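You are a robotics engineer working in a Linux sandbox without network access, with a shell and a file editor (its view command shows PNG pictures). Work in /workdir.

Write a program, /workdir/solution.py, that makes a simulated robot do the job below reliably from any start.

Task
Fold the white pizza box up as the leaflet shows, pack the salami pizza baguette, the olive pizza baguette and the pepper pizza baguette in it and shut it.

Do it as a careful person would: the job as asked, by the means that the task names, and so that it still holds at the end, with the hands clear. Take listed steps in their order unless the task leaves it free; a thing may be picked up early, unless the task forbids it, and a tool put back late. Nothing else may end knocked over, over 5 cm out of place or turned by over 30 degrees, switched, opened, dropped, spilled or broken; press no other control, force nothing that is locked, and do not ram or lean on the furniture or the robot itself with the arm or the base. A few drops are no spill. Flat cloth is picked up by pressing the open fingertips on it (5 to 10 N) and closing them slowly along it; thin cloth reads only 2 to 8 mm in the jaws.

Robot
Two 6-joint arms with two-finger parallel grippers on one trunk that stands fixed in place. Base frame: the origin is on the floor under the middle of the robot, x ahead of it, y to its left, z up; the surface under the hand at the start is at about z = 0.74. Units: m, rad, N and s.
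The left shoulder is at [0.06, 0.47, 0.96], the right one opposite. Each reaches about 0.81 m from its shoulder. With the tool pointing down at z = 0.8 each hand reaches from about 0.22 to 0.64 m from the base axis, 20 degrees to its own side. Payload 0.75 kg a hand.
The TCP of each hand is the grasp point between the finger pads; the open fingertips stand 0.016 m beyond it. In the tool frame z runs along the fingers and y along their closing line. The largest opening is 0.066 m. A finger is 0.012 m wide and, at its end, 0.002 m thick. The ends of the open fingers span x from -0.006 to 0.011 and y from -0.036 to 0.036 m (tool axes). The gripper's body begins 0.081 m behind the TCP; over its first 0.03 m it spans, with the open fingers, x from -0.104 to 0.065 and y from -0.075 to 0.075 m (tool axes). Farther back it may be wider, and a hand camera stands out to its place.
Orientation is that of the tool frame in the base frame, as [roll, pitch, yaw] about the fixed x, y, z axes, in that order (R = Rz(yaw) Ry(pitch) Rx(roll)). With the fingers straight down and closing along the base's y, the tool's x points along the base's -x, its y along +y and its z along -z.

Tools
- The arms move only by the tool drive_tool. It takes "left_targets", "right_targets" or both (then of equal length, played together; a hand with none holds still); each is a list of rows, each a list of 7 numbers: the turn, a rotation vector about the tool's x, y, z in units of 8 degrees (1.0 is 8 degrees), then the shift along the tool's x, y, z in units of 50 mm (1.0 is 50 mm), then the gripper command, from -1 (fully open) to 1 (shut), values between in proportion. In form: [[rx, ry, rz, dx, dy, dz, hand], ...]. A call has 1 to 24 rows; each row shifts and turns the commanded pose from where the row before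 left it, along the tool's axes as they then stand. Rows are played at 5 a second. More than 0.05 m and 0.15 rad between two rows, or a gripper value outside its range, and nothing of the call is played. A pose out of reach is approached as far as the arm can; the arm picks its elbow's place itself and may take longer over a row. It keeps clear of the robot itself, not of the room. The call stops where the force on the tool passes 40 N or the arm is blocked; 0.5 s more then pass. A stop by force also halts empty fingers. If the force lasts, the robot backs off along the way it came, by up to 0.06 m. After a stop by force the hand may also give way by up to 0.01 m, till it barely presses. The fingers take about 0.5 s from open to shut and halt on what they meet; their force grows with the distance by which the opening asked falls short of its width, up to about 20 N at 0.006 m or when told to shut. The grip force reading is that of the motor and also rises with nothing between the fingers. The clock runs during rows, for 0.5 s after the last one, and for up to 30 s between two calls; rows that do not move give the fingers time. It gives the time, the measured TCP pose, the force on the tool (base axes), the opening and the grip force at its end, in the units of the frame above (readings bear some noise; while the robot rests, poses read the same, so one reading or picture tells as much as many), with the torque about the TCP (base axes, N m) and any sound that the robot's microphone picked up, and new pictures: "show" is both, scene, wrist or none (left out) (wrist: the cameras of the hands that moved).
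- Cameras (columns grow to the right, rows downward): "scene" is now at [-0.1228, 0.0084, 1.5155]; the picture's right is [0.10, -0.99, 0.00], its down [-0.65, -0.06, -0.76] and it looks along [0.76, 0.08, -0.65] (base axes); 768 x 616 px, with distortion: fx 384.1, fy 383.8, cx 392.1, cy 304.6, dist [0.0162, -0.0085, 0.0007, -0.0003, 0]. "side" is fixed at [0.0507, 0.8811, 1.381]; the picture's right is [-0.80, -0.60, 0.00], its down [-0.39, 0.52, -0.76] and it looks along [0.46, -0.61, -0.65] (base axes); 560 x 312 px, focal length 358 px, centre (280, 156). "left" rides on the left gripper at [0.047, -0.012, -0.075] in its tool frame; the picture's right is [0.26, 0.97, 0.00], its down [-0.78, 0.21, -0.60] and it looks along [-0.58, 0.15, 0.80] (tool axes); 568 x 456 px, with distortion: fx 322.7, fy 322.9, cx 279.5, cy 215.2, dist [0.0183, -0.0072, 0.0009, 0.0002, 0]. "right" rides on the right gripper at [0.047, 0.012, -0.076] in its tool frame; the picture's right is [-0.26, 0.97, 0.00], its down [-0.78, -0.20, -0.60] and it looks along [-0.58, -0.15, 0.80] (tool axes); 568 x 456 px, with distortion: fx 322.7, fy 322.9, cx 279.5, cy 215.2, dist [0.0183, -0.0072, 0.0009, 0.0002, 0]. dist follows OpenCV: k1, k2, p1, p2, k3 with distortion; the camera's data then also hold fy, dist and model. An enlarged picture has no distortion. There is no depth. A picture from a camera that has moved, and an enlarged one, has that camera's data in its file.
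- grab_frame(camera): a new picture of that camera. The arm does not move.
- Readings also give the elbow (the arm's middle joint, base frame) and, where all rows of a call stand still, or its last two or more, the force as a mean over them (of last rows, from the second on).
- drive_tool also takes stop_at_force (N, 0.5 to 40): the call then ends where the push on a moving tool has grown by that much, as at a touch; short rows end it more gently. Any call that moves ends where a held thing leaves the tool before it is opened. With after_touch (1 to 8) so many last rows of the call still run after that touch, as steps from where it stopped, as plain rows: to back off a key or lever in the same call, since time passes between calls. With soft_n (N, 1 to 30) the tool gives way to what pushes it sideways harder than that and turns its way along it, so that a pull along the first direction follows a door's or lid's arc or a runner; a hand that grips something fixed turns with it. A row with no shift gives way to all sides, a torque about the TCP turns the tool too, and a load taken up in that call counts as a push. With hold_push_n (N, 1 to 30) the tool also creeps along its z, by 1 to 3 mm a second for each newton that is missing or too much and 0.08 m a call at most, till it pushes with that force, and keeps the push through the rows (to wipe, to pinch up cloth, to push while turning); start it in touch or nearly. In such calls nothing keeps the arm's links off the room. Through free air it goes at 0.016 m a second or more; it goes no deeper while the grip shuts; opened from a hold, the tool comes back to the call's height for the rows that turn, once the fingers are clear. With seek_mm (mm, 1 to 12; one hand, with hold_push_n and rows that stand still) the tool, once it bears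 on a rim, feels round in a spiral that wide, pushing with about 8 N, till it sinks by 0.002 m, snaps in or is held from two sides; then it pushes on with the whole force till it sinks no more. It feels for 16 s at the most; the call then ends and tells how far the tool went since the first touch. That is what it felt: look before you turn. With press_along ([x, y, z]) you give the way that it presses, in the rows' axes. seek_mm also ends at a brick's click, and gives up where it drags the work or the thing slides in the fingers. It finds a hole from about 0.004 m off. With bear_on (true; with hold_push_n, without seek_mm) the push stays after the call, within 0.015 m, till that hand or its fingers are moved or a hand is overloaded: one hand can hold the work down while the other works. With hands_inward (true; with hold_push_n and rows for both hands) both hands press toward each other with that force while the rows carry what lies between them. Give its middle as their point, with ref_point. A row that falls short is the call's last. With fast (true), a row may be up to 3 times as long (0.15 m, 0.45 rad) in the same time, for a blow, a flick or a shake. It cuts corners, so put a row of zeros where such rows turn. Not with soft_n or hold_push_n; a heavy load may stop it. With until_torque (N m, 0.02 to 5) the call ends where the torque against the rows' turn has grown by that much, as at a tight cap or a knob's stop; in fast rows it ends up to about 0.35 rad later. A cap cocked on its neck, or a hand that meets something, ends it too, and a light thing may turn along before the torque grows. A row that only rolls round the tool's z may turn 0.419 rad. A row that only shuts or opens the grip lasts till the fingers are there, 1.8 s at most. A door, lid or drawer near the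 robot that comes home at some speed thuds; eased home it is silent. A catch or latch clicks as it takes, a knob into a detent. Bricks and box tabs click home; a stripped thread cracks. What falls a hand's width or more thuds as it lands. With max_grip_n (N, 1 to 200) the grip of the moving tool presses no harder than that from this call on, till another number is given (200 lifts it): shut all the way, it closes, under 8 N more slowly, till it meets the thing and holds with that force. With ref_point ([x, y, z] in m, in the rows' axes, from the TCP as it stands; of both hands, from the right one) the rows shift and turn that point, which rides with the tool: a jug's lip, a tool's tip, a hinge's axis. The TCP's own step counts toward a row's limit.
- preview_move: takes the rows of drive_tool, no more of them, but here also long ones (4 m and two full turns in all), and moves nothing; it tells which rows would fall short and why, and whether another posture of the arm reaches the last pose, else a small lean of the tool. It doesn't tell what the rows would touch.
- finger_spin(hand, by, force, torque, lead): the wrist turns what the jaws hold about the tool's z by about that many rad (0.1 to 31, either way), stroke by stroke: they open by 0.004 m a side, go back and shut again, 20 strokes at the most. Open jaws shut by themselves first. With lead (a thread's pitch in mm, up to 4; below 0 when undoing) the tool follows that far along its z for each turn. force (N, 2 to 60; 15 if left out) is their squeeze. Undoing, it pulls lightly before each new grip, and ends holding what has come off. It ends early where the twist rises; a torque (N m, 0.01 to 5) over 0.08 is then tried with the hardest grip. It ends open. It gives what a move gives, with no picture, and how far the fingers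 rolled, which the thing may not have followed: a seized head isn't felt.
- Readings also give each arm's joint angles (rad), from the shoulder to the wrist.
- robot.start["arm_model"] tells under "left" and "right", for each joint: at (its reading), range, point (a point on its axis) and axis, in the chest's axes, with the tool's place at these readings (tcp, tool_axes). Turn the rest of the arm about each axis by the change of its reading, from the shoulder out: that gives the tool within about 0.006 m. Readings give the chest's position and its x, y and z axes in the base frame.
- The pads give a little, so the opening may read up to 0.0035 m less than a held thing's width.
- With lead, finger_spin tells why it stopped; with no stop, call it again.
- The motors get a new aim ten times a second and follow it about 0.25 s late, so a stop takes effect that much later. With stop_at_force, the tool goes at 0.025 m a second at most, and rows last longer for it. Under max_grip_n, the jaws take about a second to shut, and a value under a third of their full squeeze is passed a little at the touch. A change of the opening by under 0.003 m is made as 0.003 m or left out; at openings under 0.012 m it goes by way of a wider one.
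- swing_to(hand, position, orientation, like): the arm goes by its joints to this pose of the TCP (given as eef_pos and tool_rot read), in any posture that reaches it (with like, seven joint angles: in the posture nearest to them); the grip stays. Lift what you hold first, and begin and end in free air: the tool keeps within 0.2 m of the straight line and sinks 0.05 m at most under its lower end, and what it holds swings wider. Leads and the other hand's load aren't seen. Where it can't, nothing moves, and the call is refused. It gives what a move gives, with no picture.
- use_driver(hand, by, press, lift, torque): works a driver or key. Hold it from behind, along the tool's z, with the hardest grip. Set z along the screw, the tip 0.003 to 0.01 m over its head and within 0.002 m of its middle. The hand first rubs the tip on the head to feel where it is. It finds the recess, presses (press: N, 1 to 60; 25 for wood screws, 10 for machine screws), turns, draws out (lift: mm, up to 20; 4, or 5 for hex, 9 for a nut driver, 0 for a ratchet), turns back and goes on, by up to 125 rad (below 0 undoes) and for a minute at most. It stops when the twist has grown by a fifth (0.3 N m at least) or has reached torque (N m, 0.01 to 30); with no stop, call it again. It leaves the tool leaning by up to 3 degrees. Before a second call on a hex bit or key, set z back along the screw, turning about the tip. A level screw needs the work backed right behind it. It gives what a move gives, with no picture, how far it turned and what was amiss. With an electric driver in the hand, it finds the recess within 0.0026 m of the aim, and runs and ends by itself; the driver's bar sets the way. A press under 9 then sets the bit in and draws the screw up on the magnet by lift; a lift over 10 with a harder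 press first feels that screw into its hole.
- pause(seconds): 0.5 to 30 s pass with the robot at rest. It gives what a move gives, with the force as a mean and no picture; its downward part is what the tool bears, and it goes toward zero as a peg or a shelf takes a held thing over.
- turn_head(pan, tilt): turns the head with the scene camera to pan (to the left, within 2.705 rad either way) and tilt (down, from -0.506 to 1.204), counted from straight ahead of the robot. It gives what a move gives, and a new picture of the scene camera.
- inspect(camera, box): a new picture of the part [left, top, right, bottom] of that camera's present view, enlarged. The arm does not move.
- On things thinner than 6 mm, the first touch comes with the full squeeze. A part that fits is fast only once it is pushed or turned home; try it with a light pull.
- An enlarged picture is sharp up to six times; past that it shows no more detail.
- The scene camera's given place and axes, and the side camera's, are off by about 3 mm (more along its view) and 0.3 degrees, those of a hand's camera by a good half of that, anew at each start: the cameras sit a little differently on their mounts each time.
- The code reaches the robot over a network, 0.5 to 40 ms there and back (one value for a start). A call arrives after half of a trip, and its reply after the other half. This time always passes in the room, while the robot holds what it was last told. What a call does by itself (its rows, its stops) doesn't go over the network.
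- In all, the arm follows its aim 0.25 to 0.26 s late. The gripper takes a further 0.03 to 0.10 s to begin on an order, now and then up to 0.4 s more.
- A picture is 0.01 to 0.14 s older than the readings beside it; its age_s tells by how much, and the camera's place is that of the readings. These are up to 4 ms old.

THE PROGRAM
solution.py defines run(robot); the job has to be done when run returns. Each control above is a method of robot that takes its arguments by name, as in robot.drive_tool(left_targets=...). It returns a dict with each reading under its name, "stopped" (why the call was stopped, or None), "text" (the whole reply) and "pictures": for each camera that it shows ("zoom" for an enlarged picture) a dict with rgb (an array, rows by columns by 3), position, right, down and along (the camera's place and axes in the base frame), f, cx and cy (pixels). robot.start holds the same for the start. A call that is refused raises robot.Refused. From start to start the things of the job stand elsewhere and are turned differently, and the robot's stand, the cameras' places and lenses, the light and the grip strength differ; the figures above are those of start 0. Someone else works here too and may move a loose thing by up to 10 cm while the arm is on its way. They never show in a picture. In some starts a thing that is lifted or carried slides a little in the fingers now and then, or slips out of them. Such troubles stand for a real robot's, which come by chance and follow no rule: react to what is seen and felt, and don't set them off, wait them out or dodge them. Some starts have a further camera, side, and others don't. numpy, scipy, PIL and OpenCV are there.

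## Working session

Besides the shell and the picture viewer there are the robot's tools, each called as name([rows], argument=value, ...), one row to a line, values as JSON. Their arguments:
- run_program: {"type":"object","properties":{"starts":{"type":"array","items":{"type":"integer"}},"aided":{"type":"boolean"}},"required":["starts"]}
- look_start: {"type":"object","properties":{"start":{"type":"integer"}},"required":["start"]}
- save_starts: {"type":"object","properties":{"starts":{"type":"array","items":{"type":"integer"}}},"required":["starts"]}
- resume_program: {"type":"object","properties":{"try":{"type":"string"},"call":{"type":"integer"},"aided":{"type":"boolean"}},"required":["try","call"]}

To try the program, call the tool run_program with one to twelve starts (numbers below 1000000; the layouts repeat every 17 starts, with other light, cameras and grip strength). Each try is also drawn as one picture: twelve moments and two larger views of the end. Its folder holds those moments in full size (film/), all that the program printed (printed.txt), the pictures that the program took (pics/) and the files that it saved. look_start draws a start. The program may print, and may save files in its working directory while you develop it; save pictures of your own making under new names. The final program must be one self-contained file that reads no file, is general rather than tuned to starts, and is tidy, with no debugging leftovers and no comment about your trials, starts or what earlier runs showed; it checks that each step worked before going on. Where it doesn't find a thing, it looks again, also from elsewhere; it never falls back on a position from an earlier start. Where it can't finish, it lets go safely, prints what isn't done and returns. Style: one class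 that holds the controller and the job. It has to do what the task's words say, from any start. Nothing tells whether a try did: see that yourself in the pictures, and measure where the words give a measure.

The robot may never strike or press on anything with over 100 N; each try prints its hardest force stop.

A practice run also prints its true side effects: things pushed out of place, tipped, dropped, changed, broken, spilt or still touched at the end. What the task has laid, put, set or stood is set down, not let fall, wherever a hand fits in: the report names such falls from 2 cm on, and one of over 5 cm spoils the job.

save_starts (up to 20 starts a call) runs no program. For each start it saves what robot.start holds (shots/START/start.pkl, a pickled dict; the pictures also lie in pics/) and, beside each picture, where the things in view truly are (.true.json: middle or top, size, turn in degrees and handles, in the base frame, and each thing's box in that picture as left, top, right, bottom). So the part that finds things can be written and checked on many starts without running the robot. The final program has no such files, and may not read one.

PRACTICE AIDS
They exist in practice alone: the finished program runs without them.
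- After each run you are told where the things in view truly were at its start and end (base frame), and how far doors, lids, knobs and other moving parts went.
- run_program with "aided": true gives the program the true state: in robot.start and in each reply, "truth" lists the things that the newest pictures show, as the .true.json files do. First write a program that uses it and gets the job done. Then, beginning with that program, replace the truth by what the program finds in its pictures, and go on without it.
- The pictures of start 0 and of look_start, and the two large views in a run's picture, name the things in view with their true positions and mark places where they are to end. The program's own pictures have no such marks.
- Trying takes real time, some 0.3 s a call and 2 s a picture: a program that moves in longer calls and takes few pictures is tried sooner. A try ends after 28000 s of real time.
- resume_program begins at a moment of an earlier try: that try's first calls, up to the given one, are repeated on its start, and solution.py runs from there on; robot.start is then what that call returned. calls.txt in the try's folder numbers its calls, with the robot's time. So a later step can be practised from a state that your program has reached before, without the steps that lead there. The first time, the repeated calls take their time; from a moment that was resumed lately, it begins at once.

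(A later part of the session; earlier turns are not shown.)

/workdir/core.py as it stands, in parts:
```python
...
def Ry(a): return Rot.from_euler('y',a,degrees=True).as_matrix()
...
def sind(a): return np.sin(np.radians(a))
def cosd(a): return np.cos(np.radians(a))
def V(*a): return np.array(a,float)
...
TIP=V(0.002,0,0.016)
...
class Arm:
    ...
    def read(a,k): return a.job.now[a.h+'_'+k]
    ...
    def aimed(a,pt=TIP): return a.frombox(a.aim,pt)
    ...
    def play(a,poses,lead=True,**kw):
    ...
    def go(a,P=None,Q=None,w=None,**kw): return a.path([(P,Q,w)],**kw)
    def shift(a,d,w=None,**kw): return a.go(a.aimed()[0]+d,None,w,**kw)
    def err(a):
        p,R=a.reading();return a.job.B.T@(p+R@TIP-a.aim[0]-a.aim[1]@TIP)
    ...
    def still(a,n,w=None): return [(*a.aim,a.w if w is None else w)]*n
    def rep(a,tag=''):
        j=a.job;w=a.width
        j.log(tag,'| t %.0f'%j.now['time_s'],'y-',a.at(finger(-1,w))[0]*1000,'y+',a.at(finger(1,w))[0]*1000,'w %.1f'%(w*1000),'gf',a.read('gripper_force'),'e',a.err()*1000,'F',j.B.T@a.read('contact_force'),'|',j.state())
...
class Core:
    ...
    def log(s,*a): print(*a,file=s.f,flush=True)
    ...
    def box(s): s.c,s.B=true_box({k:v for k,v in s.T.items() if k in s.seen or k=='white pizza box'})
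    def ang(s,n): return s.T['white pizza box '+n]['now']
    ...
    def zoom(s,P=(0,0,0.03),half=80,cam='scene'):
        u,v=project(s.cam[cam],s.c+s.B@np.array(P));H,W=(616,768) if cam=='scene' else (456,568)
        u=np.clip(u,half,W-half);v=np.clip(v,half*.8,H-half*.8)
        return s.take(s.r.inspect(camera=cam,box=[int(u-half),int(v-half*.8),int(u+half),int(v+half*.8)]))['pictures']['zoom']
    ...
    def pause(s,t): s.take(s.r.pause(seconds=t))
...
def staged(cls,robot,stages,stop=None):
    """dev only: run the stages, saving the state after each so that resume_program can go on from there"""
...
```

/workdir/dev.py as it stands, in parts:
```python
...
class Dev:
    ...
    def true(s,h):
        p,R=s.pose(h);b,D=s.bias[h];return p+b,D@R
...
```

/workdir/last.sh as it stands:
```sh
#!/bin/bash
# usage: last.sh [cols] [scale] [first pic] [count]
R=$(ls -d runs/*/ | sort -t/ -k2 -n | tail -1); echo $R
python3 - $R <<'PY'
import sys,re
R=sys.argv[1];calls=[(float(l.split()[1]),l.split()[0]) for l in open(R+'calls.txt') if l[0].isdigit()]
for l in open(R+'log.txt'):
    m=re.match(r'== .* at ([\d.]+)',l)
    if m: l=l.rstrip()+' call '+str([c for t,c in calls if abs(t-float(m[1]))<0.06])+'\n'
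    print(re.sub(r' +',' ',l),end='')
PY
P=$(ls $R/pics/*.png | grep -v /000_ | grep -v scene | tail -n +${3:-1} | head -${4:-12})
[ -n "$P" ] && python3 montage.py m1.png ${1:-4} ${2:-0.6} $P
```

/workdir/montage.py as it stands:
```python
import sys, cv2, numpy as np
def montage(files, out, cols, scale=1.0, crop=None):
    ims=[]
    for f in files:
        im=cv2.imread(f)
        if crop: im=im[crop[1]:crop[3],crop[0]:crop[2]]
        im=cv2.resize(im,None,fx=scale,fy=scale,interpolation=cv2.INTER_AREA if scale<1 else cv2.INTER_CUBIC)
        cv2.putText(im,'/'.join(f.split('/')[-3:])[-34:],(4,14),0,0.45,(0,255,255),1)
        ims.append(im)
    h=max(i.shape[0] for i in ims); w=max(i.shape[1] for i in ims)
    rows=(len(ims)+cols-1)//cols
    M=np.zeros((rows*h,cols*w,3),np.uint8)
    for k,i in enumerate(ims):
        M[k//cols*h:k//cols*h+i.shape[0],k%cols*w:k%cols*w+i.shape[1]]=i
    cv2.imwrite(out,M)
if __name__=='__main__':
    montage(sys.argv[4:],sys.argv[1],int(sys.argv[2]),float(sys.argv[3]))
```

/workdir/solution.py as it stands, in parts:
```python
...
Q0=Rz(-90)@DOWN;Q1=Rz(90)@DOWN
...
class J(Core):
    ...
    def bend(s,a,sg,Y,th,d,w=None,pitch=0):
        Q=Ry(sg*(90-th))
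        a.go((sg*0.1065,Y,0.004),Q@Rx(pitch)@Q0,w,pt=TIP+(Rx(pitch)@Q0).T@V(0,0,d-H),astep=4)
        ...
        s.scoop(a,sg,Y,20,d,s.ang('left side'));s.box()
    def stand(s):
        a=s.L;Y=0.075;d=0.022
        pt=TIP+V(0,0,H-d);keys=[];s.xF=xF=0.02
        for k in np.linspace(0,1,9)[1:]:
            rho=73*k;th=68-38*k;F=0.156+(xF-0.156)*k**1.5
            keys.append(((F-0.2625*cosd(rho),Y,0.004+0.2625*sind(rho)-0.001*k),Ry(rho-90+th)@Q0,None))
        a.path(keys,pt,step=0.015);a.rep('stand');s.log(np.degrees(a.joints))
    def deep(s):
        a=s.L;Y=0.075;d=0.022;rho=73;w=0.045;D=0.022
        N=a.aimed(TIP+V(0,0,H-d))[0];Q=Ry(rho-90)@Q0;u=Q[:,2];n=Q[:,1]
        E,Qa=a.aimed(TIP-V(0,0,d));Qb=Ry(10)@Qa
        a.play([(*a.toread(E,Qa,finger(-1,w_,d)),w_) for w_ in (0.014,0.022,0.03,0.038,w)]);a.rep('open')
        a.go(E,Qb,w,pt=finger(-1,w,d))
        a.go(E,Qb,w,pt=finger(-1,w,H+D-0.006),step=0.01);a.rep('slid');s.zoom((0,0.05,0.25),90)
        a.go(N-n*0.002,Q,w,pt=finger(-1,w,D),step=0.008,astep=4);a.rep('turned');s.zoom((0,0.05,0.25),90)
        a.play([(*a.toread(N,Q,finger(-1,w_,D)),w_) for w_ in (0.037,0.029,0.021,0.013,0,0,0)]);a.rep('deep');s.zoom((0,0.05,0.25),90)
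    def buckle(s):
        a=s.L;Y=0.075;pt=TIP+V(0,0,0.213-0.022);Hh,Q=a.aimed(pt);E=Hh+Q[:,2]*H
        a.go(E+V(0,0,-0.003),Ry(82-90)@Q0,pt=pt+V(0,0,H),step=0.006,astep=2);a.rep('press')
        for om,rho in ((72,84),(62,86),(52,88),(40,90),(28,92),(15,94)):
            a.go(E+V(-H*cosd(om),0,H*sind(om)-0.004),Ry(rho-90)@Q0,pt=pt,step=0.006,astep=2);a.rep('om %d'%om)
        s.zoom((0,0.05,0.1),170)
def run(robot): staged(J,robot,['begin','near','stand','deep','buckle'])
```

resume_program(try="031_start2", call=26, aided=true)

```text
start 2: the program ran to its end; ended at 67 s after 17 calls; force stops 1, the hardest at 41 N; side effects: pizza carton is still touched; pizza carton left side is still touched; picture: runs/035_start2/film.png
truly, at the start (base frame, m): white pizza box middle [0.461, 0.281, 0.741], turned -3.0 degrees; salami pizza baguette middle [0.536, -0.107, 0.754], turned 87.0 degrees; white pizza box inside top [0.461, 0.283, 0.743], turned -3.0 degrees; olive pizza baguette middle [0.456, -0.097, 0.754], turned 85.0 degrees; pepper pizza baguette middle [0.377, -0.086, 0.754], turned 83.0 degrees; white pizza box left side middle [0.33, 0.287, 0.741], turned to 0.0 degrees (shut 90.0, open 0.0); white pizza box front wall middle [0.455, 0.15, 0.741], turned to -0.0 degrees (shut 90.0, open 0.0); white pizza box left front ear middle [0.324, 0.155, 0.741], turned to -0.0 degrees (shut 90.0, open 0.0); white pizza box wall top middle [0.454, 0.122, 0.741], turned to -0.0 degrees (shut 90.0, open 0.0); white pizza box left back ear middle [0.336, 0.418, 0.741], turned to 0.0 degrees (shut 90.0, open 0.0); white pizza box back wall middle [0.467, 0.412, 0.741], turned to 0.0 degrees (shut 90.0, open 0.0); baking tray middle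 [0.456, -0.097, 0.746], turned 85.0 degrees; white pizza box inner wall middle [0.453, 0.095, 0.741], turned to 0.0 degrees (shut 90.0, open 0.0); white pizza box right side middle [0.592, 0.275, 0.741], turned to 0.0 degrees (shut 90.0, open 0.0); white pizza box right front ear middle [0.586, 0.143, 0.741], turned to -0.0 degrees (shut 90.0, open 0.0); white pizza box right back ear middle [0.598, 0.406, 0.741], turned to 0.0 degrees (shut 90.0, open 0.0)
truly, at the end (base frame, m): white pizza box middle [0.462, 0.271, 0.889], turned -5.0 degrees; salami pizza baguette middle [0.536, -0.107, 0.754], turned 87.0 degrees; white pizza box inside top [0.464, 0.272, 0.889], turned -5.0 degrees; olive pizza baguette middle [0.456, -0.097, 0.754], turned 85.0 degrees; pepper pizza baguette middle [0.377, -0.086, 0.754], turned 83.0 degrees; white pizza box left back ear middle [0.446, 0.403, 1.015], turned to 0.1 degrees (shut 90.0, open 0.0); white pizza box left side middle [0.434, 0.273, 1.015], turned to 22.7 degrees (shut 90.0, open 0.0); white pizza box back wall middle [0.474, 0.401, 0.889], turned to -1.1 degrees (shut 90.0, open 0.0); white pizza box left lid wing middle [0.447, 0.534, 1.004], turned to 0.0 degrees (shut 90.0, open 0.0); white pizza box left front ear middle [0.421, 0.141, 1.015], turned to -0.0 degrees (shut 90.0, open 0.0); white pizza box lid middle [0.482, 0.527, 0.888], turned to -1.0 degrees (shut 90.0, open 0.0); white pizza box front wall middle [0.45, 0.14, 0.889], turned to 0.1 degrees (shut 90.0, open 0.0); white pizza box right back ear middle [0.513, 0.397, 0.764], turned to 0.1 degrees (shut 90.0, open 0.0); white pizza box wall top middle [0.447, 0.112, 0.889], turned to -0.0 degrees (shut 90.0, open 0.0); white pizza box right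 side middle [0.501, 0.267, 0.763], turned to 0.8 degrees (shut 90.0, open 0.0); white pizza box inner wall middle [0.445, 0.085, 0.889], turned to -0.0 degrees (shut 90.0, open 0.0)
truly, parts that move: white pizza box left side turns from 90 (shut) to 0 (open) degrees: 0 at the start, 0 to 61.5 on the way, 22.7 at the end; white pizza box front wall turns from 90 (shut) to 0 (open) degrees: -0 at the start, -0 to 0.2 on the way, 0.1 at the end; white pizza box left front ear turns from 90 (shut) to 0 (open) degrees: -0 at the start, -0 to -0 on the way, -0 at the end; white pizza box wall top turns from 90 (shut) to 0 (open) degrees: -0 at the start, -0 to -0 on the way, -0 at the end; white pizza box left back ear turns from 90 (shut) to 0 (open) degrees: 0 at the start, 0 to 0.1 on the way, 0.1 at the end; white pizza box back wall turns from 90 (shut) to 0 (open) degrees: 0 at the start, -2 to 0 on the way, -1.1 at the end; white pizza box inner wall turns from 90 (shut) to 0 (open) degrees: 0 at the start, 0 to 0 on the way, -0 at the end; white pizza box right side turns from 90 (shut) to 0 (open) degrees: 0 at the start, 0 to 1.4 on the way, 0.8 at the end
```

```bash
cd /workdir; ./last.sh 4 0.6 1
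```

```text
runs/035_start2/
resume (0.05999999999999339, '/workdir/runs/031_start2/state_46.6_0.3287_-0.2525.pkl')
stand | t 51 y- [-52.9 77.2 277.8] y+ [-50.9 77.2 277.3] w 2.0 gf 23.2 e [-1.4 2.2 -3.3] F [-9.6 2.2 -5.5] | box -19 8 147 y-3 t70 LS 32 RS 1 BW -2 LID -1
[ 17.4 10.1 83.2 1.5 100. -75.5]
== stand done at 51.3 call ['27']
open | t 53 y- [-51. 78. 279.2] y+ [ -6.8 79.2 269. ] w 45.4 gf 0.3 e [-0.3 3.6 -1.7] F [-11.1 1.2 -4.9] | box -17 8 147 y-3 t70 LS 32 RS 1 BW -2 LID -1
slid | t 55 y- [-72.4 77.5 241.6] y+ [-30.5 78.4 224.1] w 45.4 gf 0.3 e [-1. 3. -0.4] F [11.9 -2.4 2.4] | box -21 8 145 y-3 t68 LS 33 RS 1 BW -2 LID -1
turned | t 58 y- [-52.9 77.1 230.8] y+ [ -9.4 77.1 244. ] w 45.4 gf 0.6 e [-0.5 2.1 -1.6] F [ 8.1 -1. 3.1] | box -16 9 147 y-3 t70 LS 32 RS 1 BW -2 LID -1
deep | t 60 y- [-51.5 76.8 231.2] y+ [-48.8 76.8 232.1] w 2.8 gf 23.3 e [ 0.2 1.8 -1.3] F [ 9.5 -2.4 1.2] | box -6 3 144 y-10 t65 LS 15 RS 1 BW -1 LID -1
== deep done at 59.7 call ['34', '35']
press | t 61 y- [-15.7 76.5 245.5] y+ [-13. 76.5 246. ] w 2.7 gf 22.6 e [-0.9 1.5 7.6] F [-10.4 0.5 7.3] | box 17 3 152 y-12 t73 LS 14 RS 1 BW -1 LID -1
om 72 | t 62 y- [-16.1 76.1 245.5] y+ [-13.4 76.1 245.9] w 2.8 gf 22.5 e [0.5 1.1 9.6] F [-11.7 0.9 9.8] | box 16 2 152 y-12 t73 LS 16 RS 1 BW -1 LID -1
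om 62 | t 63 y- [-17.9 75.1 244.6] y+ [-15.1 75.2 244.9] w 2.9 gf 23.1 e [ 0.1 0.1 11.5] F [-12.5 1.1 11.2] | box 15 1 151 y-11 t73 LS 18 RS 1 BW -1 LID -1
om 52 | t 64 y- [-18.5 74.1 244.2] y+ [-15.4 74.1 244.5] w 3.1 gf 23.5 e [ 0.2 -0.9 15.5] F [-14. 1.2 14.2] | box 15 1 151 y-10 t73 LS 20 RS 1 BW -1 LID -1
om 40 | t 65 y- [-19.5 72.8 243.8] y+ [-16.1 72.8 244. ] w 3.4 gf 23.4 e [ 0.2 -2.2 22.1] F [-16.4 0.6 19.9] | box 15 0 150 y-9 t72 LS 22 RS 1 BW -1 LID -1
om 28 | t 66 y- [-18.9 71.2 243.7] y+ [-15.5 71.3 243.9] w 3.4 gf 22.7 e [-0.1 -3.7 30.7] F [-20.2 -1.1 27. ] | box 15 -1 149 y-8 t72 LS 22 RS 1 BW -1 LID -1
 text: stopped in row 2 (left hand): the force on the tool passed its limit at 41 N (the readings are from after the stop); the commanded pose is now the measured one
om 15 | t 67 y- [-17. 67.1 244.6] y+ [-13.4 67.1 244.7] w 3.6 gf 22.7 e [ 0. 0. -0.] F [ 4.4 -1.6 2.2] | box 16 -2 149 y-5 t73 LS 23 RS 1 BW -1 LID -1
== buckle done at 66.9 call ['42']
```

View /workdir/m1.png

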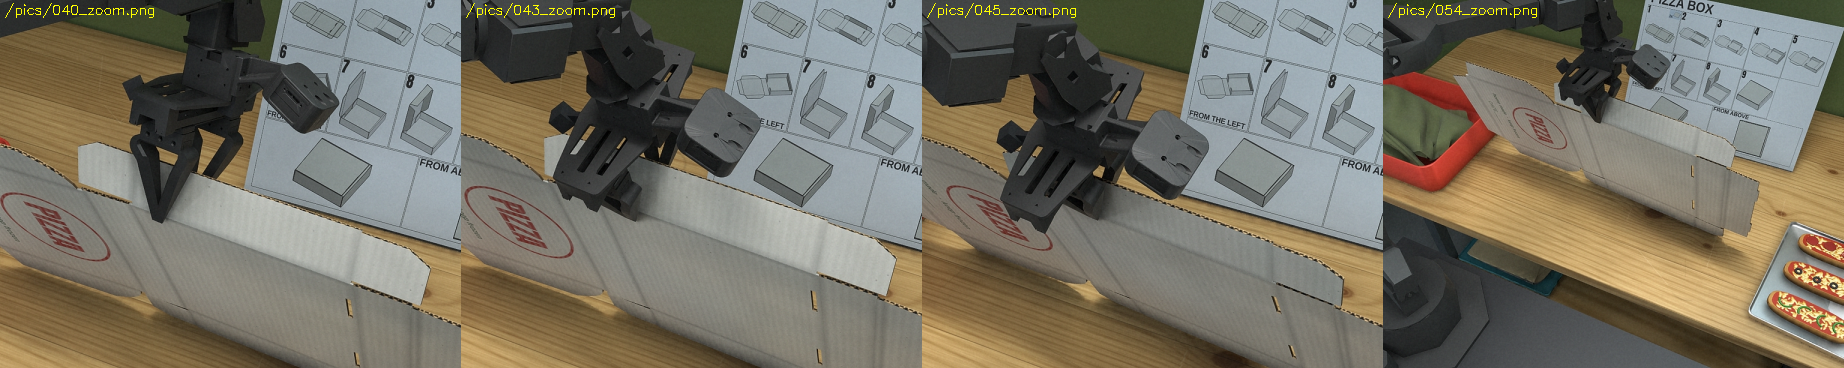

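```bash
cd /workdir; python3 - <<'EOF'
s=open('/workdir/solution.py').read()
s=s.replace("w=0.045;D=0.022","w=0.045;D=0.036")
i=s.index('    def buckle(s):')
s=s[:i]+'''    def buckle(s):
        a=s.L;Y=0.075;pt=TIP+V(0,0,0.213-0.030);E=V(-0.03,Y,0)
        a.go(E+V(0,0,H+0.012),Ry(5)@Q0,pt=pt,step=0.012,astep=3);a.rep('hang')
        a.go(E+V(0,0,H-0.005),Ry(5)@Q0,pt=pt,step=0.006);a.rep('press')
        for om,rho in ((80,96),(70,97),(60,98),(48,99),(35,100),(20,100)):
            a.go(E+V(-H*cosd(om),0,H*sind(om)-0.005),Ry(rho-90)@Q0,pt=pt,step=0.006,astep=2);a.rep('om %d'%om)
            if a.err()[2]>0.012: break
        s.zoom((0,0.05,0.1),170)
def run(robot): staged(J,robot,['begin','near','stand','deep','buckle'])
'''
open('/workdir/solution.py','w').write(s)
EOF
python3 dry.py 035:51.3
```

```text
['deep', 'buckle']
left [ 16.  -6.  70.  -6.  55. -78.] [ 21.  21. 116.   5. 112. -70.]
```

resume_program(try="035_start2", call=27, aided=true)

```text
start 2: the program ran to its end; ended at 64 s after 12 calls; force stops 0; side effects: pizza carton is still touched; pizza carton left side is still touched; picture: runs/036_start2/film.png
truly, at the start (base frame, m): white pizza box middle [0.461, 0.281, 0.741], turned -3.0 degrees; salami pizza baguette middle [0.536, -0.107, 0.754], turned 87.0 degrees; white pizza box inside top [0.461, 0.283, 0.743], turned -3.0 degrees; olive pizza baguette middle [0.456, -0.097, 0.754], turned 85.0 degrees; pepper pizza baguette middle [0.377, -0.086, 0.754], turned 83.0 degrees; white pizza box left side middle [0.33, 0.287, 0.741], turned to 0.0 degrees (shut 90.0, open 0.0); white pizza box front wall middle [0.455, 0.15, 0.741], turned to -0.0 degrees (shut 90.0, open 0.0); white pizza box left front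 ear middle [0.324, 0.155, 0.741], turned to -0.0 degrees (shut 90.0, open 0.0); white pizza box wall top middle [0.454, 0.122, 0.741], turned to -0.0 degrees (shut 90.0, open 0.0); white pizza box left back ear middle [0.336, 0.418, 0.741], turned to 0.0 degrees (shut 90.0, open 0.0); white pizza box back wall middle [0.467, 0.412, 0.741], turned to 0.0 degrees (shut 90.0, open 0.0); baking tray middle [0.456, -0.097, 0.746], turned 85.0 degrees; white pizza box inner wall middle [0.453, 0.095, 0.741], turned to 0.0 degrees (shut 90.0, open 0.0); white pizza box right side middle [0.592, 0.275, 0.741], turned to 0.0 degrees (shut 90.0, open 0.0); white pizza box right front ear middle [0.586, 0.143, 0.741], turned to -0.0 degrees (shut 90.0, open 0.0); white pizza box right back ear middle [0.598, 0.406, 0.741], turned to 0.0 degrees (shut 90.0, open 0.0)
truly, at the end (base frame, m): white pizza box middle [0.452, 0.279, 0.891], turned -8.0 degrees; salami pizza baguette middle [0.536, -0.107, 0.754], turned 87.0 degrees; white pizza box inside top [0.454, 0.281, 0.892], turned -8.0 degrees; olive pizza baguette middle [0.456, -0.097, 0.754], turned 85.0 degrees; pepper pizza baguette middle [0.377, -0.086, 0.754], turned 83.0 degrees; white pizza box left back ear middle [0.442, 0.413, 1.017], turned to 0.1 degrees (shut 90.0, open 0.0); white pizza box left side middle [0.43, 0.283, 1.019], turned to 24.0 degrees (shut 90.0, open 0.0); white pizza box back wall middle [0.464, 0.41, 0.89], turned to -0.8 degrees (shut 90.0, open 0.0); white pizza box left lid wing middle [0.443, 0.543, 1.005], turned to 0.0 degrees (shut 90.0, open 0.0); white pizza box left front ear middle [0.418, 0.151, 1.02], turned to -0.0 degrees (shut 90.0, open 0.0); white pizza box lid middle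 [0.472, 0.536, 0.887], turned to -0.9 degrees (shut 90.0, open 0.0); white pizza box front wall middle [0.44, 0.149, 0.893], turned to 0.1 degrees (shut 90.0, open 0.0); white pizza box right back ear middle [0.498, 0.405, 0.763], turned to 0.0 degrees (shut 90.0, open 0.0); white pizza box right side middle [0.486, 0.274, 0.765], turned to 2.8 degrees (shut 90.0, open 0.0); white pizza box wall top middle [0.437, 0.121, 0.893], turned to -0.0 degrees (shut 90.0, open 0.0); white pizza box inner wall middle [0.435, 0.094, 0.894], turned to -0.0 degrees (shut 90.0, open 0.0)
truly, parts that move: white pizza box left side turns from 90 (shut) to 0 (open) degrees: 0 at the start, 0 to 61.5 on the way, 24 at the end; white pizza box front wall turns from 90 (shut) to 0 (open) degrees: -0 at the start, -0 to 0.2 on the way, 0.1 at the end; white pizza box left front ear turns from 90 (shut) to 0 (open) degrees: -0 at the start, -0 to -0 on the way, -0 at the end; white pizza box wall top turns from 90 (shut) to 0 (open) degrees: -0 at the start, -0 to -0 on the way, -0 at the end; white pizza box left back ear turns from 90 (shut) to 0 (open) degrees: 0 at the start, 0 to 0.1 on the way, 0.1 at the end; white pizza box back wall turns from 90 (shut) to 0 (open) degrees: 0 at the start, -2 to 0 on the way, -0.8 at the end; white pizza box inner wall turns from 90 (shut) to 0 (open) degrees: 0 at the start, 0 to 0 on the way, -0 at the end; white pizza box right side turns from 90 (shut) to 0 (open) degrees: 0 at the start, 0 to 2.8 on the way, 2.8 at the end
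```

```bash
cd /workdir; ./last.sh 4 0.6 1
```

```text
runs/036_start2/
resume (0.05999999999999339, '/workdir/runs/035_start2/state_51.3_0.4067_-0.2524.pkl')
open | t 53 y- [-51.1 77.6 279.9] y+ [ -6.9 78.7 269.7] w 45.4 gf 0.1 e [-0.3 3.1 -1. ] F [-11.2 1.4 -5.3] | box -16 8 146 y-4 t70 LS 32 RS 1 BW -2 LID -1
slid | t 56 y- [-78.2 77.8 228.7] y+ [-36.3 78.7 211.1] w 45.4 gf 0.0 e [-1.3 3.2 -0.4] F [10.9 -1.9 1.8] | box -21 7 144 y-3 t67 LS 33 RS 1 BW -2 LID -1
turned | t 58 y- [-49. 76.6 217.4] y+ [ -5.6 76.7 230.6] w 45.4 gf 0.1 e [-0.7 1.6 -1.6] F [ 8.6 -1.5 1.1] | box -15 8 146 y-3 t70 LS 32 RS 1 BW -2 LID -1
deep | t 60 y- [-47.1 76.8 219. ] y+ [-43.7 76.8 220.1] w 3.6 gf 22.7 e [ 0.8 1.8 -0. ] F [ 8.7 -1.7 2.1] | box 0 6 139 y-9 t62 LS 20 RS 2 BW -1 LID -1
== deep done at 60.0 call ['34', '35']
hang | t 62 y- [-16.5 78. 244.1] y+ [-11.7 78. 243.7] w 4.9 gf 23.2 e [-0. 3. 0.1] F [-8.3 1.2 -1. ] | box 10 7 154 y-13 t77 LS 24 RS 3 BW -1 LID -1
press | t 64 y- [-15.3 73.1 242.7] y+ [-10.5 73.2 242.5] w 4.8 gf 23.3 e [ 1.2 -1.8 15.8] F [ 3.6 -4.9 30. ] | box 11 4 152 y-8 t77 LS 24 RS 3 BW -1 LID -1
om 80 | t 64 y- [-23.2 73.8 240.9] y+ [-18. 73.8 240.6] w 5.2 gf 22.5 e [-1.1 -1.2 15. ] F [ 6.1 -3.3 15. ] | box 6 5 151 y-8 t76 LS 24 RS 3 BW -1 LID -1
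== buckle done at 64.4 call ['38', '39']
```

```bash
cd /workdir; python3 - <<'EOF'
s=open('/workdir/solution.py').read()
i=s.index('    def deep(s):')
s=s[:i]+'''    def weigh(s):
        a=s.L;Y=0.075;d=0.022;pt=TIP+V(0,0,H-d);N=a.aimed(pt)[0]
        for rho in (70,50,30,10,-10,10,30,50,70):
            a.go(V(-0.06,Y,0.275),Ry(rho-90+31)@Q0,pt=pt,astep=4);a.rep('air %d'%rho)
def run(robot): staged(J,robot,['begin','near','stand','weigh'])
'''
open('/workdir/solution.py','w').write(s)
EOF
python3 dry.py 035:51.3
```

```text
['weigh']
left [ 17. -35.  81. -91.  33. -76.] [ 42.   8. 152.   2. 102.  17.]
```

resume_program(try="035_start2", call=27, aided=true)

```text
start 2: the program ran to its end; ended at 65 s after 9 calls; force stops 0; side effects: pizza carton left side is still touched; picture: runs/037_start2/film.png
truly, at the start (base frame, m): white pizza box middle [0.461, 0.281, 0.741], turned -3.0 degrees; salami pizza baguette middle [0.536, -0.107, 0.754], turned 87.0 degrees; white pizza box inside top [0.461, 0.283, 0.743], turned -3.0 degrees; olive pizza baguette middle [0.456, -0.097, 0.754], turned 85.0 degrees; pepper pizza baguette middle [0.377, -0.086, 0.754], turned 83.0 degrees; white pizza box left side middle [0.33, 0.287, 0.741], turned to 0.0 degrees (shut 90.0, open 0.0); white pizza box front wall middle [0.455, 0.15, 0.741], turned to -0.0 degrees (shut 90.0, open 0.0); white pizza box left front ear middle [0.324, 0.155, 0.741], turned to -0.0 degrees (shut 90.0, open 0.0); white pizza box wall top middle [0.454, 0.122, 0.741], turned to -0.0 degrees (shut 90.0, open 0.0); white pizza box left back ear middle [0.336, 0.418, 0.741], turned to 0.0 degrees (shut 90.0, open 0.0); white pizza box back wall middle [0.467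, 0.412, 0.741], turned to 0.0 degrees (shut 90.0, open 0.0); baking tray middle [0.456, -0.097, 0.746], turned 85.0 degrees; white pizza box inner wall middle [0.453, 0.095, 0.741], turned to 0.0 degrees (shut 90.0, open 0.0); white pizza box right side middle [0.592, 0.275, 0.741], turned to 0.0 degrees (shut 90.0, open 0.0); white pizza box right front ear middle [0.586, 0.143, 0.741], turned to -0.0 degrees (shut 90.0, open 0.0); white pizza box right back ear middle [0.598, 0.406, 0.741], turned to 0.0 degrees (shut 90.0, open 0.0)
truly, at the end (base frame, m): white pizza box middle [0.407, 0.288, 0.904], turned -1.0 degrees; salami pizza baguette middle [0.536, -0.107, 0.754], turned 87.0 degrees; white pizza box inside top [0.409, 0.29, 0.905], turned -1.0 degrees; olive pizza baguette middle [0.456, -0.097, 0.754], turned 85.0 degrees; pepper pizza baguette middle [0.377, -0.086, 0.754], turned 83.0 degrees; white pizza box left back ear middle [0.403, 0.418, 1.035], turned to 0.1 degrees (shut 90.0, open 0.0); white pizza box left side middle [0.393, 0.288, 1.033], turned to 21.4 degrees (shut 90.0, open 0.0); white pizza box back wall middle [0.417, 0.419, 0.906], turned to -2.2 degrees (shut 90.0, open 0.0); white pizza box left lid wing middle [0.397, 0.549, 1.025], turned to 0.0 degrees (shut 90.0, open 0.0); white pizza box left front ear middle [0.383, 0.156, 1.032], turned to -0.0 degrees (shut 90.0, open 0.0); white pizza box lid middle [0.418, 0.545, 0.906], turned to -1.8 degrees (shut 90.0, open 0.0); white pizza box front wall middle [0.397, 0.157, 0.903], turned to 0.2 degrees (shut 90.0, open 0.0); white pizza box wall top middle [0.395, 0.129, 0.903], turned to -0.0 degrees (shut 90.0, open 0.0); white pizza box right back ear middle [0.442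, 0.418, 0.777], turned to 0.1 degrees (shut 90.0, open 0.0); white pizza box right side middle [0.432, 0.287, 0.776], turned to 1.3 degrees (shut 90.0, open 0.0); white pizza box inner wall middle [0.393, 0.102, 0.902], turned to -0.0 degrees (shut 90.0, open 0.0)
truly, parts that move: white pizza box left side turns from 90 (shut) to 0 (open) degrees: 0 at the start, 0 to 61.5 on the way, 21.4 at the end; white pizza box front wall turns from 90 (shut) to 0 (open) degrees: -0 at the start, -0 to 0.2 on the way, 0.2 at the end; white pizza box left front ear turns from 90 (shut) to 0 (open) degrees: -0 at the start, -0 to -0 on the way, -0 at the end; white pizza box wall top turns from 90 (shut) to 0 (open) degrees: -0 at the start, -0 to -0 on the way, -0 at the end; white pizza box left back ear turns from 90 (shut) to 0 (open) degrees: 0 at the start, 0 to 0.1 on the way, 0.1 at the end; white pizza box back wall turns from 90 (shut) to 0 (open) degrees: 0 at the start, -3 to 0 on the way, -2.2 at the end; white pizza box inner wall turns from 90 (shut) to 0 (open) degrees: 0 at the start, 0 to 0 on the way, -0 at the end; white pizza box right side turns from 90 (shut) to 0 (open) degrees: 0 at the start, 0 to 1.4 on the way, 1.3 at the end
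```

```bash
cd /workdir; ./last.sh 4 0.6 1
```

```text
runs/037_start2/
resume (0.05999999999999339, '/workdir/runs/035_start2/state_51.3_0.4067_-0.2524.pkl')
air 70 | t 52 y- [-56.5 78.3 298.7] y+ [-54.5 78.3 298.4] w 2.0 gf 23.0 e [-0.8 3.3 -3.4] F [-0.9 0.2 -6.8] | box -30 10 165 y-2 t74 LS 26 RS 1 BW -2 LID -1
air 50 | t 54 y- [-65.8 78.4 299.4] y+ [-63.8 78.5 299.7] w 2.0 gf 22.9 e [-0.5 3.5 -2.6] F [ 9.3 -1.8 3.9] | box 0 10 180 y-4 t57 LS 24 RS 1 BW -2 LID -1
air 30 | t 55 y- [-74. 77.2 295.6] y+ [-72.2 77.2 296.6] w 2.0 gf 22.6 e [ 0.3 2.2 -2.9] F [ 7.6 -2.9 2.5] | box 22 7 200 y-5 t41 LS 20 RS 1 BW -2 LID -1
air 10 | t 57 y- [-80.9 74.7 289.5] y+ [-79.5 74.7 291. ] w 2.0 gf 23.0 e [ 0.6 -0.3 -2.8] F [ 6. -2.8 1.8] | box 39 3 226 y-6 t24 LS 18 RS 1 BW -2 LID -1
air -10 | t 59 y- [-85.5 72.2 282.8] y+ [-84.8 72.2 284.6] w 2.0 gf 22.9 e [ 0.5 -2.8 -1.2] F [ 0. -2.2 2.6] | box 46 -1 258 y-6 t7 LS 16 RS 1 BW -3 LID -2
air 10 | t 61 y- [-81.7 75.8 289.9] y+ [-80.4 75.8 291.4] w 2.0 gf 23.2 e [-0.3 0.8 -2.4] F [-5. 2.8 -5.9] | box 37 5 223 y-5 t26 LS 16 RS 1 BW -3 LID -2
air 30 | t 62 y- [-75.7 76.5 297. ] y+ [-74. 76.5 297.9] w 2.0 gf 22.8 e [-1.5 1.5 -1.6] F [-6.3 1.1 -5.3] | box 14 7 194 y-5 t46 LS 16 RS 1 BW -3 LID -2
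air 50 | t 64 y- [-66.9 77.3 300.3] y+ [-64.9 77.3 300.6] w 2.0 gf 23.2 e [-1.6 2.3 -1.7] F [-7.7 1.4 -7.1] | box -12 10 174 y-3 t64 LS 18 RS 1 BW -3 LID -2
air 70 | t 65 y- [-56.6 77.1 300.8] y+ [-54.7 77.1 300.4] w 2.0 gf 23.2 e [-0.9 2.1 -1.4] F [-9.7 1.6 -5.8] | box -40 9 164 y-1 t80 LS 21 RS 1 BW -2 LID -2
== weigh done at 65.2 call ['36']ls: cannot access 'runs/037_start2//pics/*.png': No such file or directory
```

```bash
cd /workdir
python3 - <<'EOF'
s=open('/workdir/solution.py').read()
i=s.index('    def stand(s):')
s=s[:i]+'''    def bias(s):
        a=s.L;sg=-1;Y=0.075;d=0.022;pt=TIP+V(0,0,H-d)
        s.bend(a,sg,Y,140,d);a.rep('bent')
        for rho,th in ((6,143),(12,143),(16,142),(20,138),(24,134)):
            a.go((0.1065-0.213*cosd(rho),Y,0.003+0.213*sind(rho)),Ry(rho-90+th)@Q0,pt=pt,astep=4,step=0.01);a.rep('rho %d'%rho);s.log(np.degrees(a.joints),s.ang('right side'))
        s.zoom((0,0.05,0.03),130)
        s.pause(20);a.rep('held')
        s.bend(a,sg,Y,82,d);a.play(a.still(2,0.03));a.shift(V(0,0,0.06));a.rep('let go');s.box();s.log(s.ang('right side'))
def run(robot): staged(J,robot,['begin','near','bias'])
'''
open('/workdir/solution.py','w').write(s)
EOF
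python3 dry.py 031:46.6
```

```text
ABORT out of reach left [399.3 354.5 825.1] [ 13.8  59.4  63.5  11.  124.8 -79.9]
[]
left [ 14.  10.  64. -27.  14. -82.] [ 26.  60. 143.  11. 124. -41.]
```

```bash
cd /workdir; sed -i 's/((6,143),(12,143),(16,142),(20,138),(24,134))/((6,143),(12,142),(16,138),(20,132),(24,126))/' solution.py; python3 dry.py 031:46.6
```

```text
['bias']
left [ 14.   2.  68. -27.  14. -82.] [ 26.  58. 143.  10. 120. -41.]
```

resume_program(try="031_start2", call=26, aided=true)

```text
start 2: the program ran to its end; ended at 83 s after 11 calls; force stops 0; side effects: none; picture: runs/038_start2/film.png
truly, at the start (base frame, m): white pizza box middle [0.461, 0.281, 0.741], turned -3.0 degrees; salami pizza baguette middle [0.536, -0.107, 0.754], turned 87.0 degrees; white pizza box inside top [0.461, 0.283, 0.743], turned -3.0 degrees; olive pizza baguette middle [0.456, -0.097, 0.754], turned 85.0 degrees; pepper pizza baguette middle [0.377, -0.086, 0.754], turned 83.0 degrees; white pizza box left side middle [0.33, 0.287, 0.741], turned to 0.0 degrees (shut 90.0, open 0.0); white pizza box front wall middle [0.455, 0.15, 0.741], turned to -0.0 degrees (shut 90.0, open 0.0); white pizza box left front ear middle [0.324, 0.155, 0.741], turned to -0.0 degrees (shut 90.0, open 0.0); white pizza box wall top middle [0.454, 0.122, 0.741], turned to -0.0 degrees (shut 90.0, open 0.0); white pizza box left back ear middle [0.336, 0.418, 0.741], turned to 0.0 degrees (shut 90.0, open 0.0); white pizza box back wall middle [0.467, 0.412, 0.741], turned to 0.0 degrees (shut 90.0, open 0.0); baking tray middle [0.456, -0.097, 0.746], turned 85.0 degrees; white pizza box inner wall middle [0.453, 0.095, 0.741], turned to 0.0 degrees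 (shut 90.0, open 0.0); white pizza box right side middle [0.592, 0.275, 0.741], turned to 0.0 degrees (shut 90.0, open 0.0); white pizza box right front ear middle [0.586, 0.143, 0.741], turned to -0.0 degrees (shut 90.0, open 0.0); white pizza box right back ear middle [0.598, 0.406, 0.741], turned to 0.0 degrees (shut 90.0, open 0.0)
truly, at the end (base frame, m): white pizza box middle [0.447, 0.28, 0.742], turned -5.0 degrees; salami pizza baguette middle [0.536, -0.107, 0.754], turned 87.0 degrees; white pizza box inside top [0.448, 0.282, 0.743], turned -5.0 degrees; olive pizza baguette middle [0.456, -0.097, 0.754], turned 85.0 degrees; pepper pizza baguette middle [0.377, -0.086, 0.754], turned 83.0 degrees; white pizza box left back ear middle [0.348, 0.42, 0.765], turned to -1.2 degrees (shut 90.0, open 0.0); white pizza box left side middle [0.336, 0.29, 0.766], turned to 77.5 degrees (shut 90.0, open 0.0); white pizza box back wall middle [0.459, 0.411, 0.742], turned to -0.2 degrees (shut 90.0, open 0.0); white pizza box left front ear middle [0.323, 0.158, 0.765], turned to -1.2 degrees (shut 90.0, open 0.0); white pizza box left lid wing middle [0.35, 0.551, 0.742], turned to 0.0 degrees (shut 90.0, open 0.0); white pizza box lid middle [0.471, 0.536, 0.741], turned to 0.1 degrees (shut 90.0, open 0.0); white pizza box front wall middle [0.435, 0.149, 0.742], turned to 0.7 degrees (shut 90.0, open 0.0); white pizza box right back ear middle [0.59, 0.398, 0.742], turned to 0.1 degrees (shut 90.0, open 0.0); white pizza box right side middle [0.578, 0.268, 0.742], turned to 1.3 degrees (shut 90.0, open 0.0); white pizza box wall top middle [0.433, 0.121, 0.742], turned to -0.0 degrees (shut 90.0, open 0.0); white pizza box inner wall middle [0.43, 0.094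, 0.742], turned to -0.0 degrees (shut 90.0, open 0.0)
truly, parts that move: white pizza box left side turns from 90 (shut) to 0 (open) degrees: 0 at the start, 0 to 138.1 on the way, 77.5 at the end; white pizza box front wall turns from 90 (shut) to 0 (open) degrees: -0 at the start, -0 to 0.7 on the way, 0.7 at the end; white pizza box left front ear turns from 90 (shut) to 0 (open) degrees: -0 at the start, -5.2 to -0 on the way, -1.2 at the end; white pizza box wall top turns from 90 (shut) to 0 (open) degrees: -0 at the start, -0 to -0 on the way, -0 at the end; white pizza box left back ear turns from 90 (shut) to 0 (open) degrees: 0 at the start, -5.3 to 0.1 on the way, -1.2 at the end; white pizza box back wall turns from 90 (shut) to 0 (open) degrees: 0 at the start, -1.2 to 0.1 on the way, -0.2 at the end; white pizza box inner wall turns from 90 (shut) to 0 (open) degrees: 0 at the start, 0 to 0 on the way, -0 at the end; white pizza box right side turns from 90 (shut) to 0 (open) degrees: 0 at the start, 0 to 2 on the way, 1.3 at the end
```

```bash
cd /workdir; ./last.sh 4 0.6 1
```

```text
runs/038_start2/
resume (0.05999999999999339, '/workdir/runs/031_start2/state_46.6_0.3287_-0.2525.pkl')
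bent | t 51 y- [-86.6 76.6 24.8] y+ [-85.2 76.6 23.2] w 2.2 gf 23.2 e [-0.5 1.6 2.3] F [-9.1 1.3 6.9] | box -1 6 1 y-6 t0 LS 136 LF -1 LB -1
rho 6 | t 52 y- [-83.8 77.1 39.9] y+ [-82.3 77.2 37.5] w 2.8 gf 22.6 e [-1.3 2.1 -0.7] F [-11.7 1. 3.9] | box 0 6 11 y-6 t4 LS 138 RS 2 LF -4 LB -4
[ 14.9 55.4 74. 7.7 108.9 -80.6] 1.6
rho 12 | t 53 y- [-79.7 76.2 59.3] y+ [-78.4 76.3 56.7] w 2.9 gf 23.2 e [-2. 1.2 -1.4] F [-12.3 1.6 4.3] | box 2 6 23 y-5 t9 LS 138 RS 2 LF -5 LB -5
[ 14.6 57.3 69.3 8.7 116.8 -79.9] 2.0
rho 16 | t 54 y- [-74.6 77.2 75.8] y+ [-73.6 77.2 73.9] w 2.2 gf 23.1 e [-0.6 2.2 1.1] F [-3.6 -0.1 -3.9] | box 4 6 34 y-5 t13 LS 137 RS 2 LF -5 LB -5
[ 14.4 56.2 67.9 8.8 119.4 -79.6] 2.0
rho 20 | t 55 y- [-70.4 77.9 89.2] y+ [-69.4 78. 87.2] w 2.2 gf 22.3 e [-0.5 3. -0.6] F [ 9.9 -1.3 -4.7] | box 7 8 42 y-5 t16 LS 134 RS 2 LF -1 LB -1 BW -1
[ 14.3 53.9 68.3 8.4 119.5 -79.3] 1.9
rho 24 | t 56 y- [-64.7 78.1 103.6] y+ [-63.7 78.2 101.8] w 2.1 gf 22.6 e [ 0.1 3.1 -0.7] F [-2.7 0.3 -5.2] | box 11 8 50 y-6 t19 LS 129 RS 2 LF -1 LB -1 BW -1
[ 14.3 51.9 67.7 8.1 120.1 -78.9] 1.9
held | t 76 y- [-62.3 78. 108.2] y+ [-61.2 78.1 106.4] w 2.1 gf 23.3 e [2.5 3. 3.9] F [ 3.4 0.2 -2.4] | box 13 7 53 y-5 t20 LS 128 RS 2 LF -1 LB -1 BW -1
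let go | t 83 y- [-127.7 75.6 87.4] y+ [-98. 75.4 91.6] w 30.0 gf 0.1 e [-2.5 0.5 -1.7] F [-0.3 1.2 -6.7] | box 1 5 2 y-5 t0 LS 78 RS 1 LF -1 LB -1 FW 1
1.3
== bias done at 83.2 call ['37']
```

```bash
cd /workdir
python3 - <<'EOF'
import json,glob
j=json.load(open(glob.glob('/workdir/shots/2/pics/*scene.true.json')[0]))
j=j if isinstance(j,list) else j['things']
for t in j:
    if t['name'] in('white pizza box','white pizza box right side','white pizza box right front ear','baking tray','salami pizza baguette','white pizza box inside'): print(t)
print([t['name'] for t in j])
EOF
```

```text
{'name': 'white pizza box', 'centre': [0.461, 0.281, 0.741], 'size': [0.213, 0.213, 0.003], 'yaw': -3.0, 'tilt': 0, 'foot_top_z': [0.74, 0.743], 'box': [220, 205, 314, 272]}
{'name': 'salami pizza baguette', 'centre': [0.536, -0.107, 0.754], 'size': [0.15, 0.05, 0.02], 'yaw': 87.0, 'tilt': 0, 'foot_top_z': [0.744, 0.764], 'box': [388, 195, 444, 213]}
{'name': 'white pizza box inside', 'top': [0.461, 0.283, 0.743], 'size': [0.186, 0.176], 'yaw': -3.0}
{'name': 'baking tray', 'centre': [0.456, -0.097, 0.746], 'size': [0.2, 0.25, 0.012], 'yaw': 85.0, 'tilt': 0, 'foot_top_z': [0.74, 0.752], 'box': [374, 193, 455, 272]}
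{'name': 'white pizza box right side', 'centre': [0.592, 0.275, 0.741], 'moves': 'turns', 'axis': [-0.04, -1.0, 0.0], 'pivot': [0.567, 0.276, 0.741], 'now': 0.0, 'shut_open': [90.0, 0.0], 'box': [237, 192, 314, 206]}
{'name': 'white pizza box right front ear', 'centre': [0.586, 0.143, 0.741], 'handles': [[0.581, 0.12, 0.741]], 'moves': 'turns', 'axis': [-1.0, 0.04, 0.0], 'pivot': [0.588, 0.172, 0.741], 'now': -0.0, 'shut_open': [90.0, 0.0], 'box': [313, 192, 336, 204]}
['white pizza box', 'salami pizza baguette', 'white pizza box inside', 'olive pizza baguette', 'pepper pizza baguette', 'white pizza box left side', 'white pizza box front wall', 'white pizza box left front ear', 'white pizza box wall top', 'white pizza box left back ear', 'white pizza box back wall', 'baking tray', 'white pizza box inner wall', 'white pizza box right side', 'white pizza box right front ear', 'white pizza box right back ear']
```

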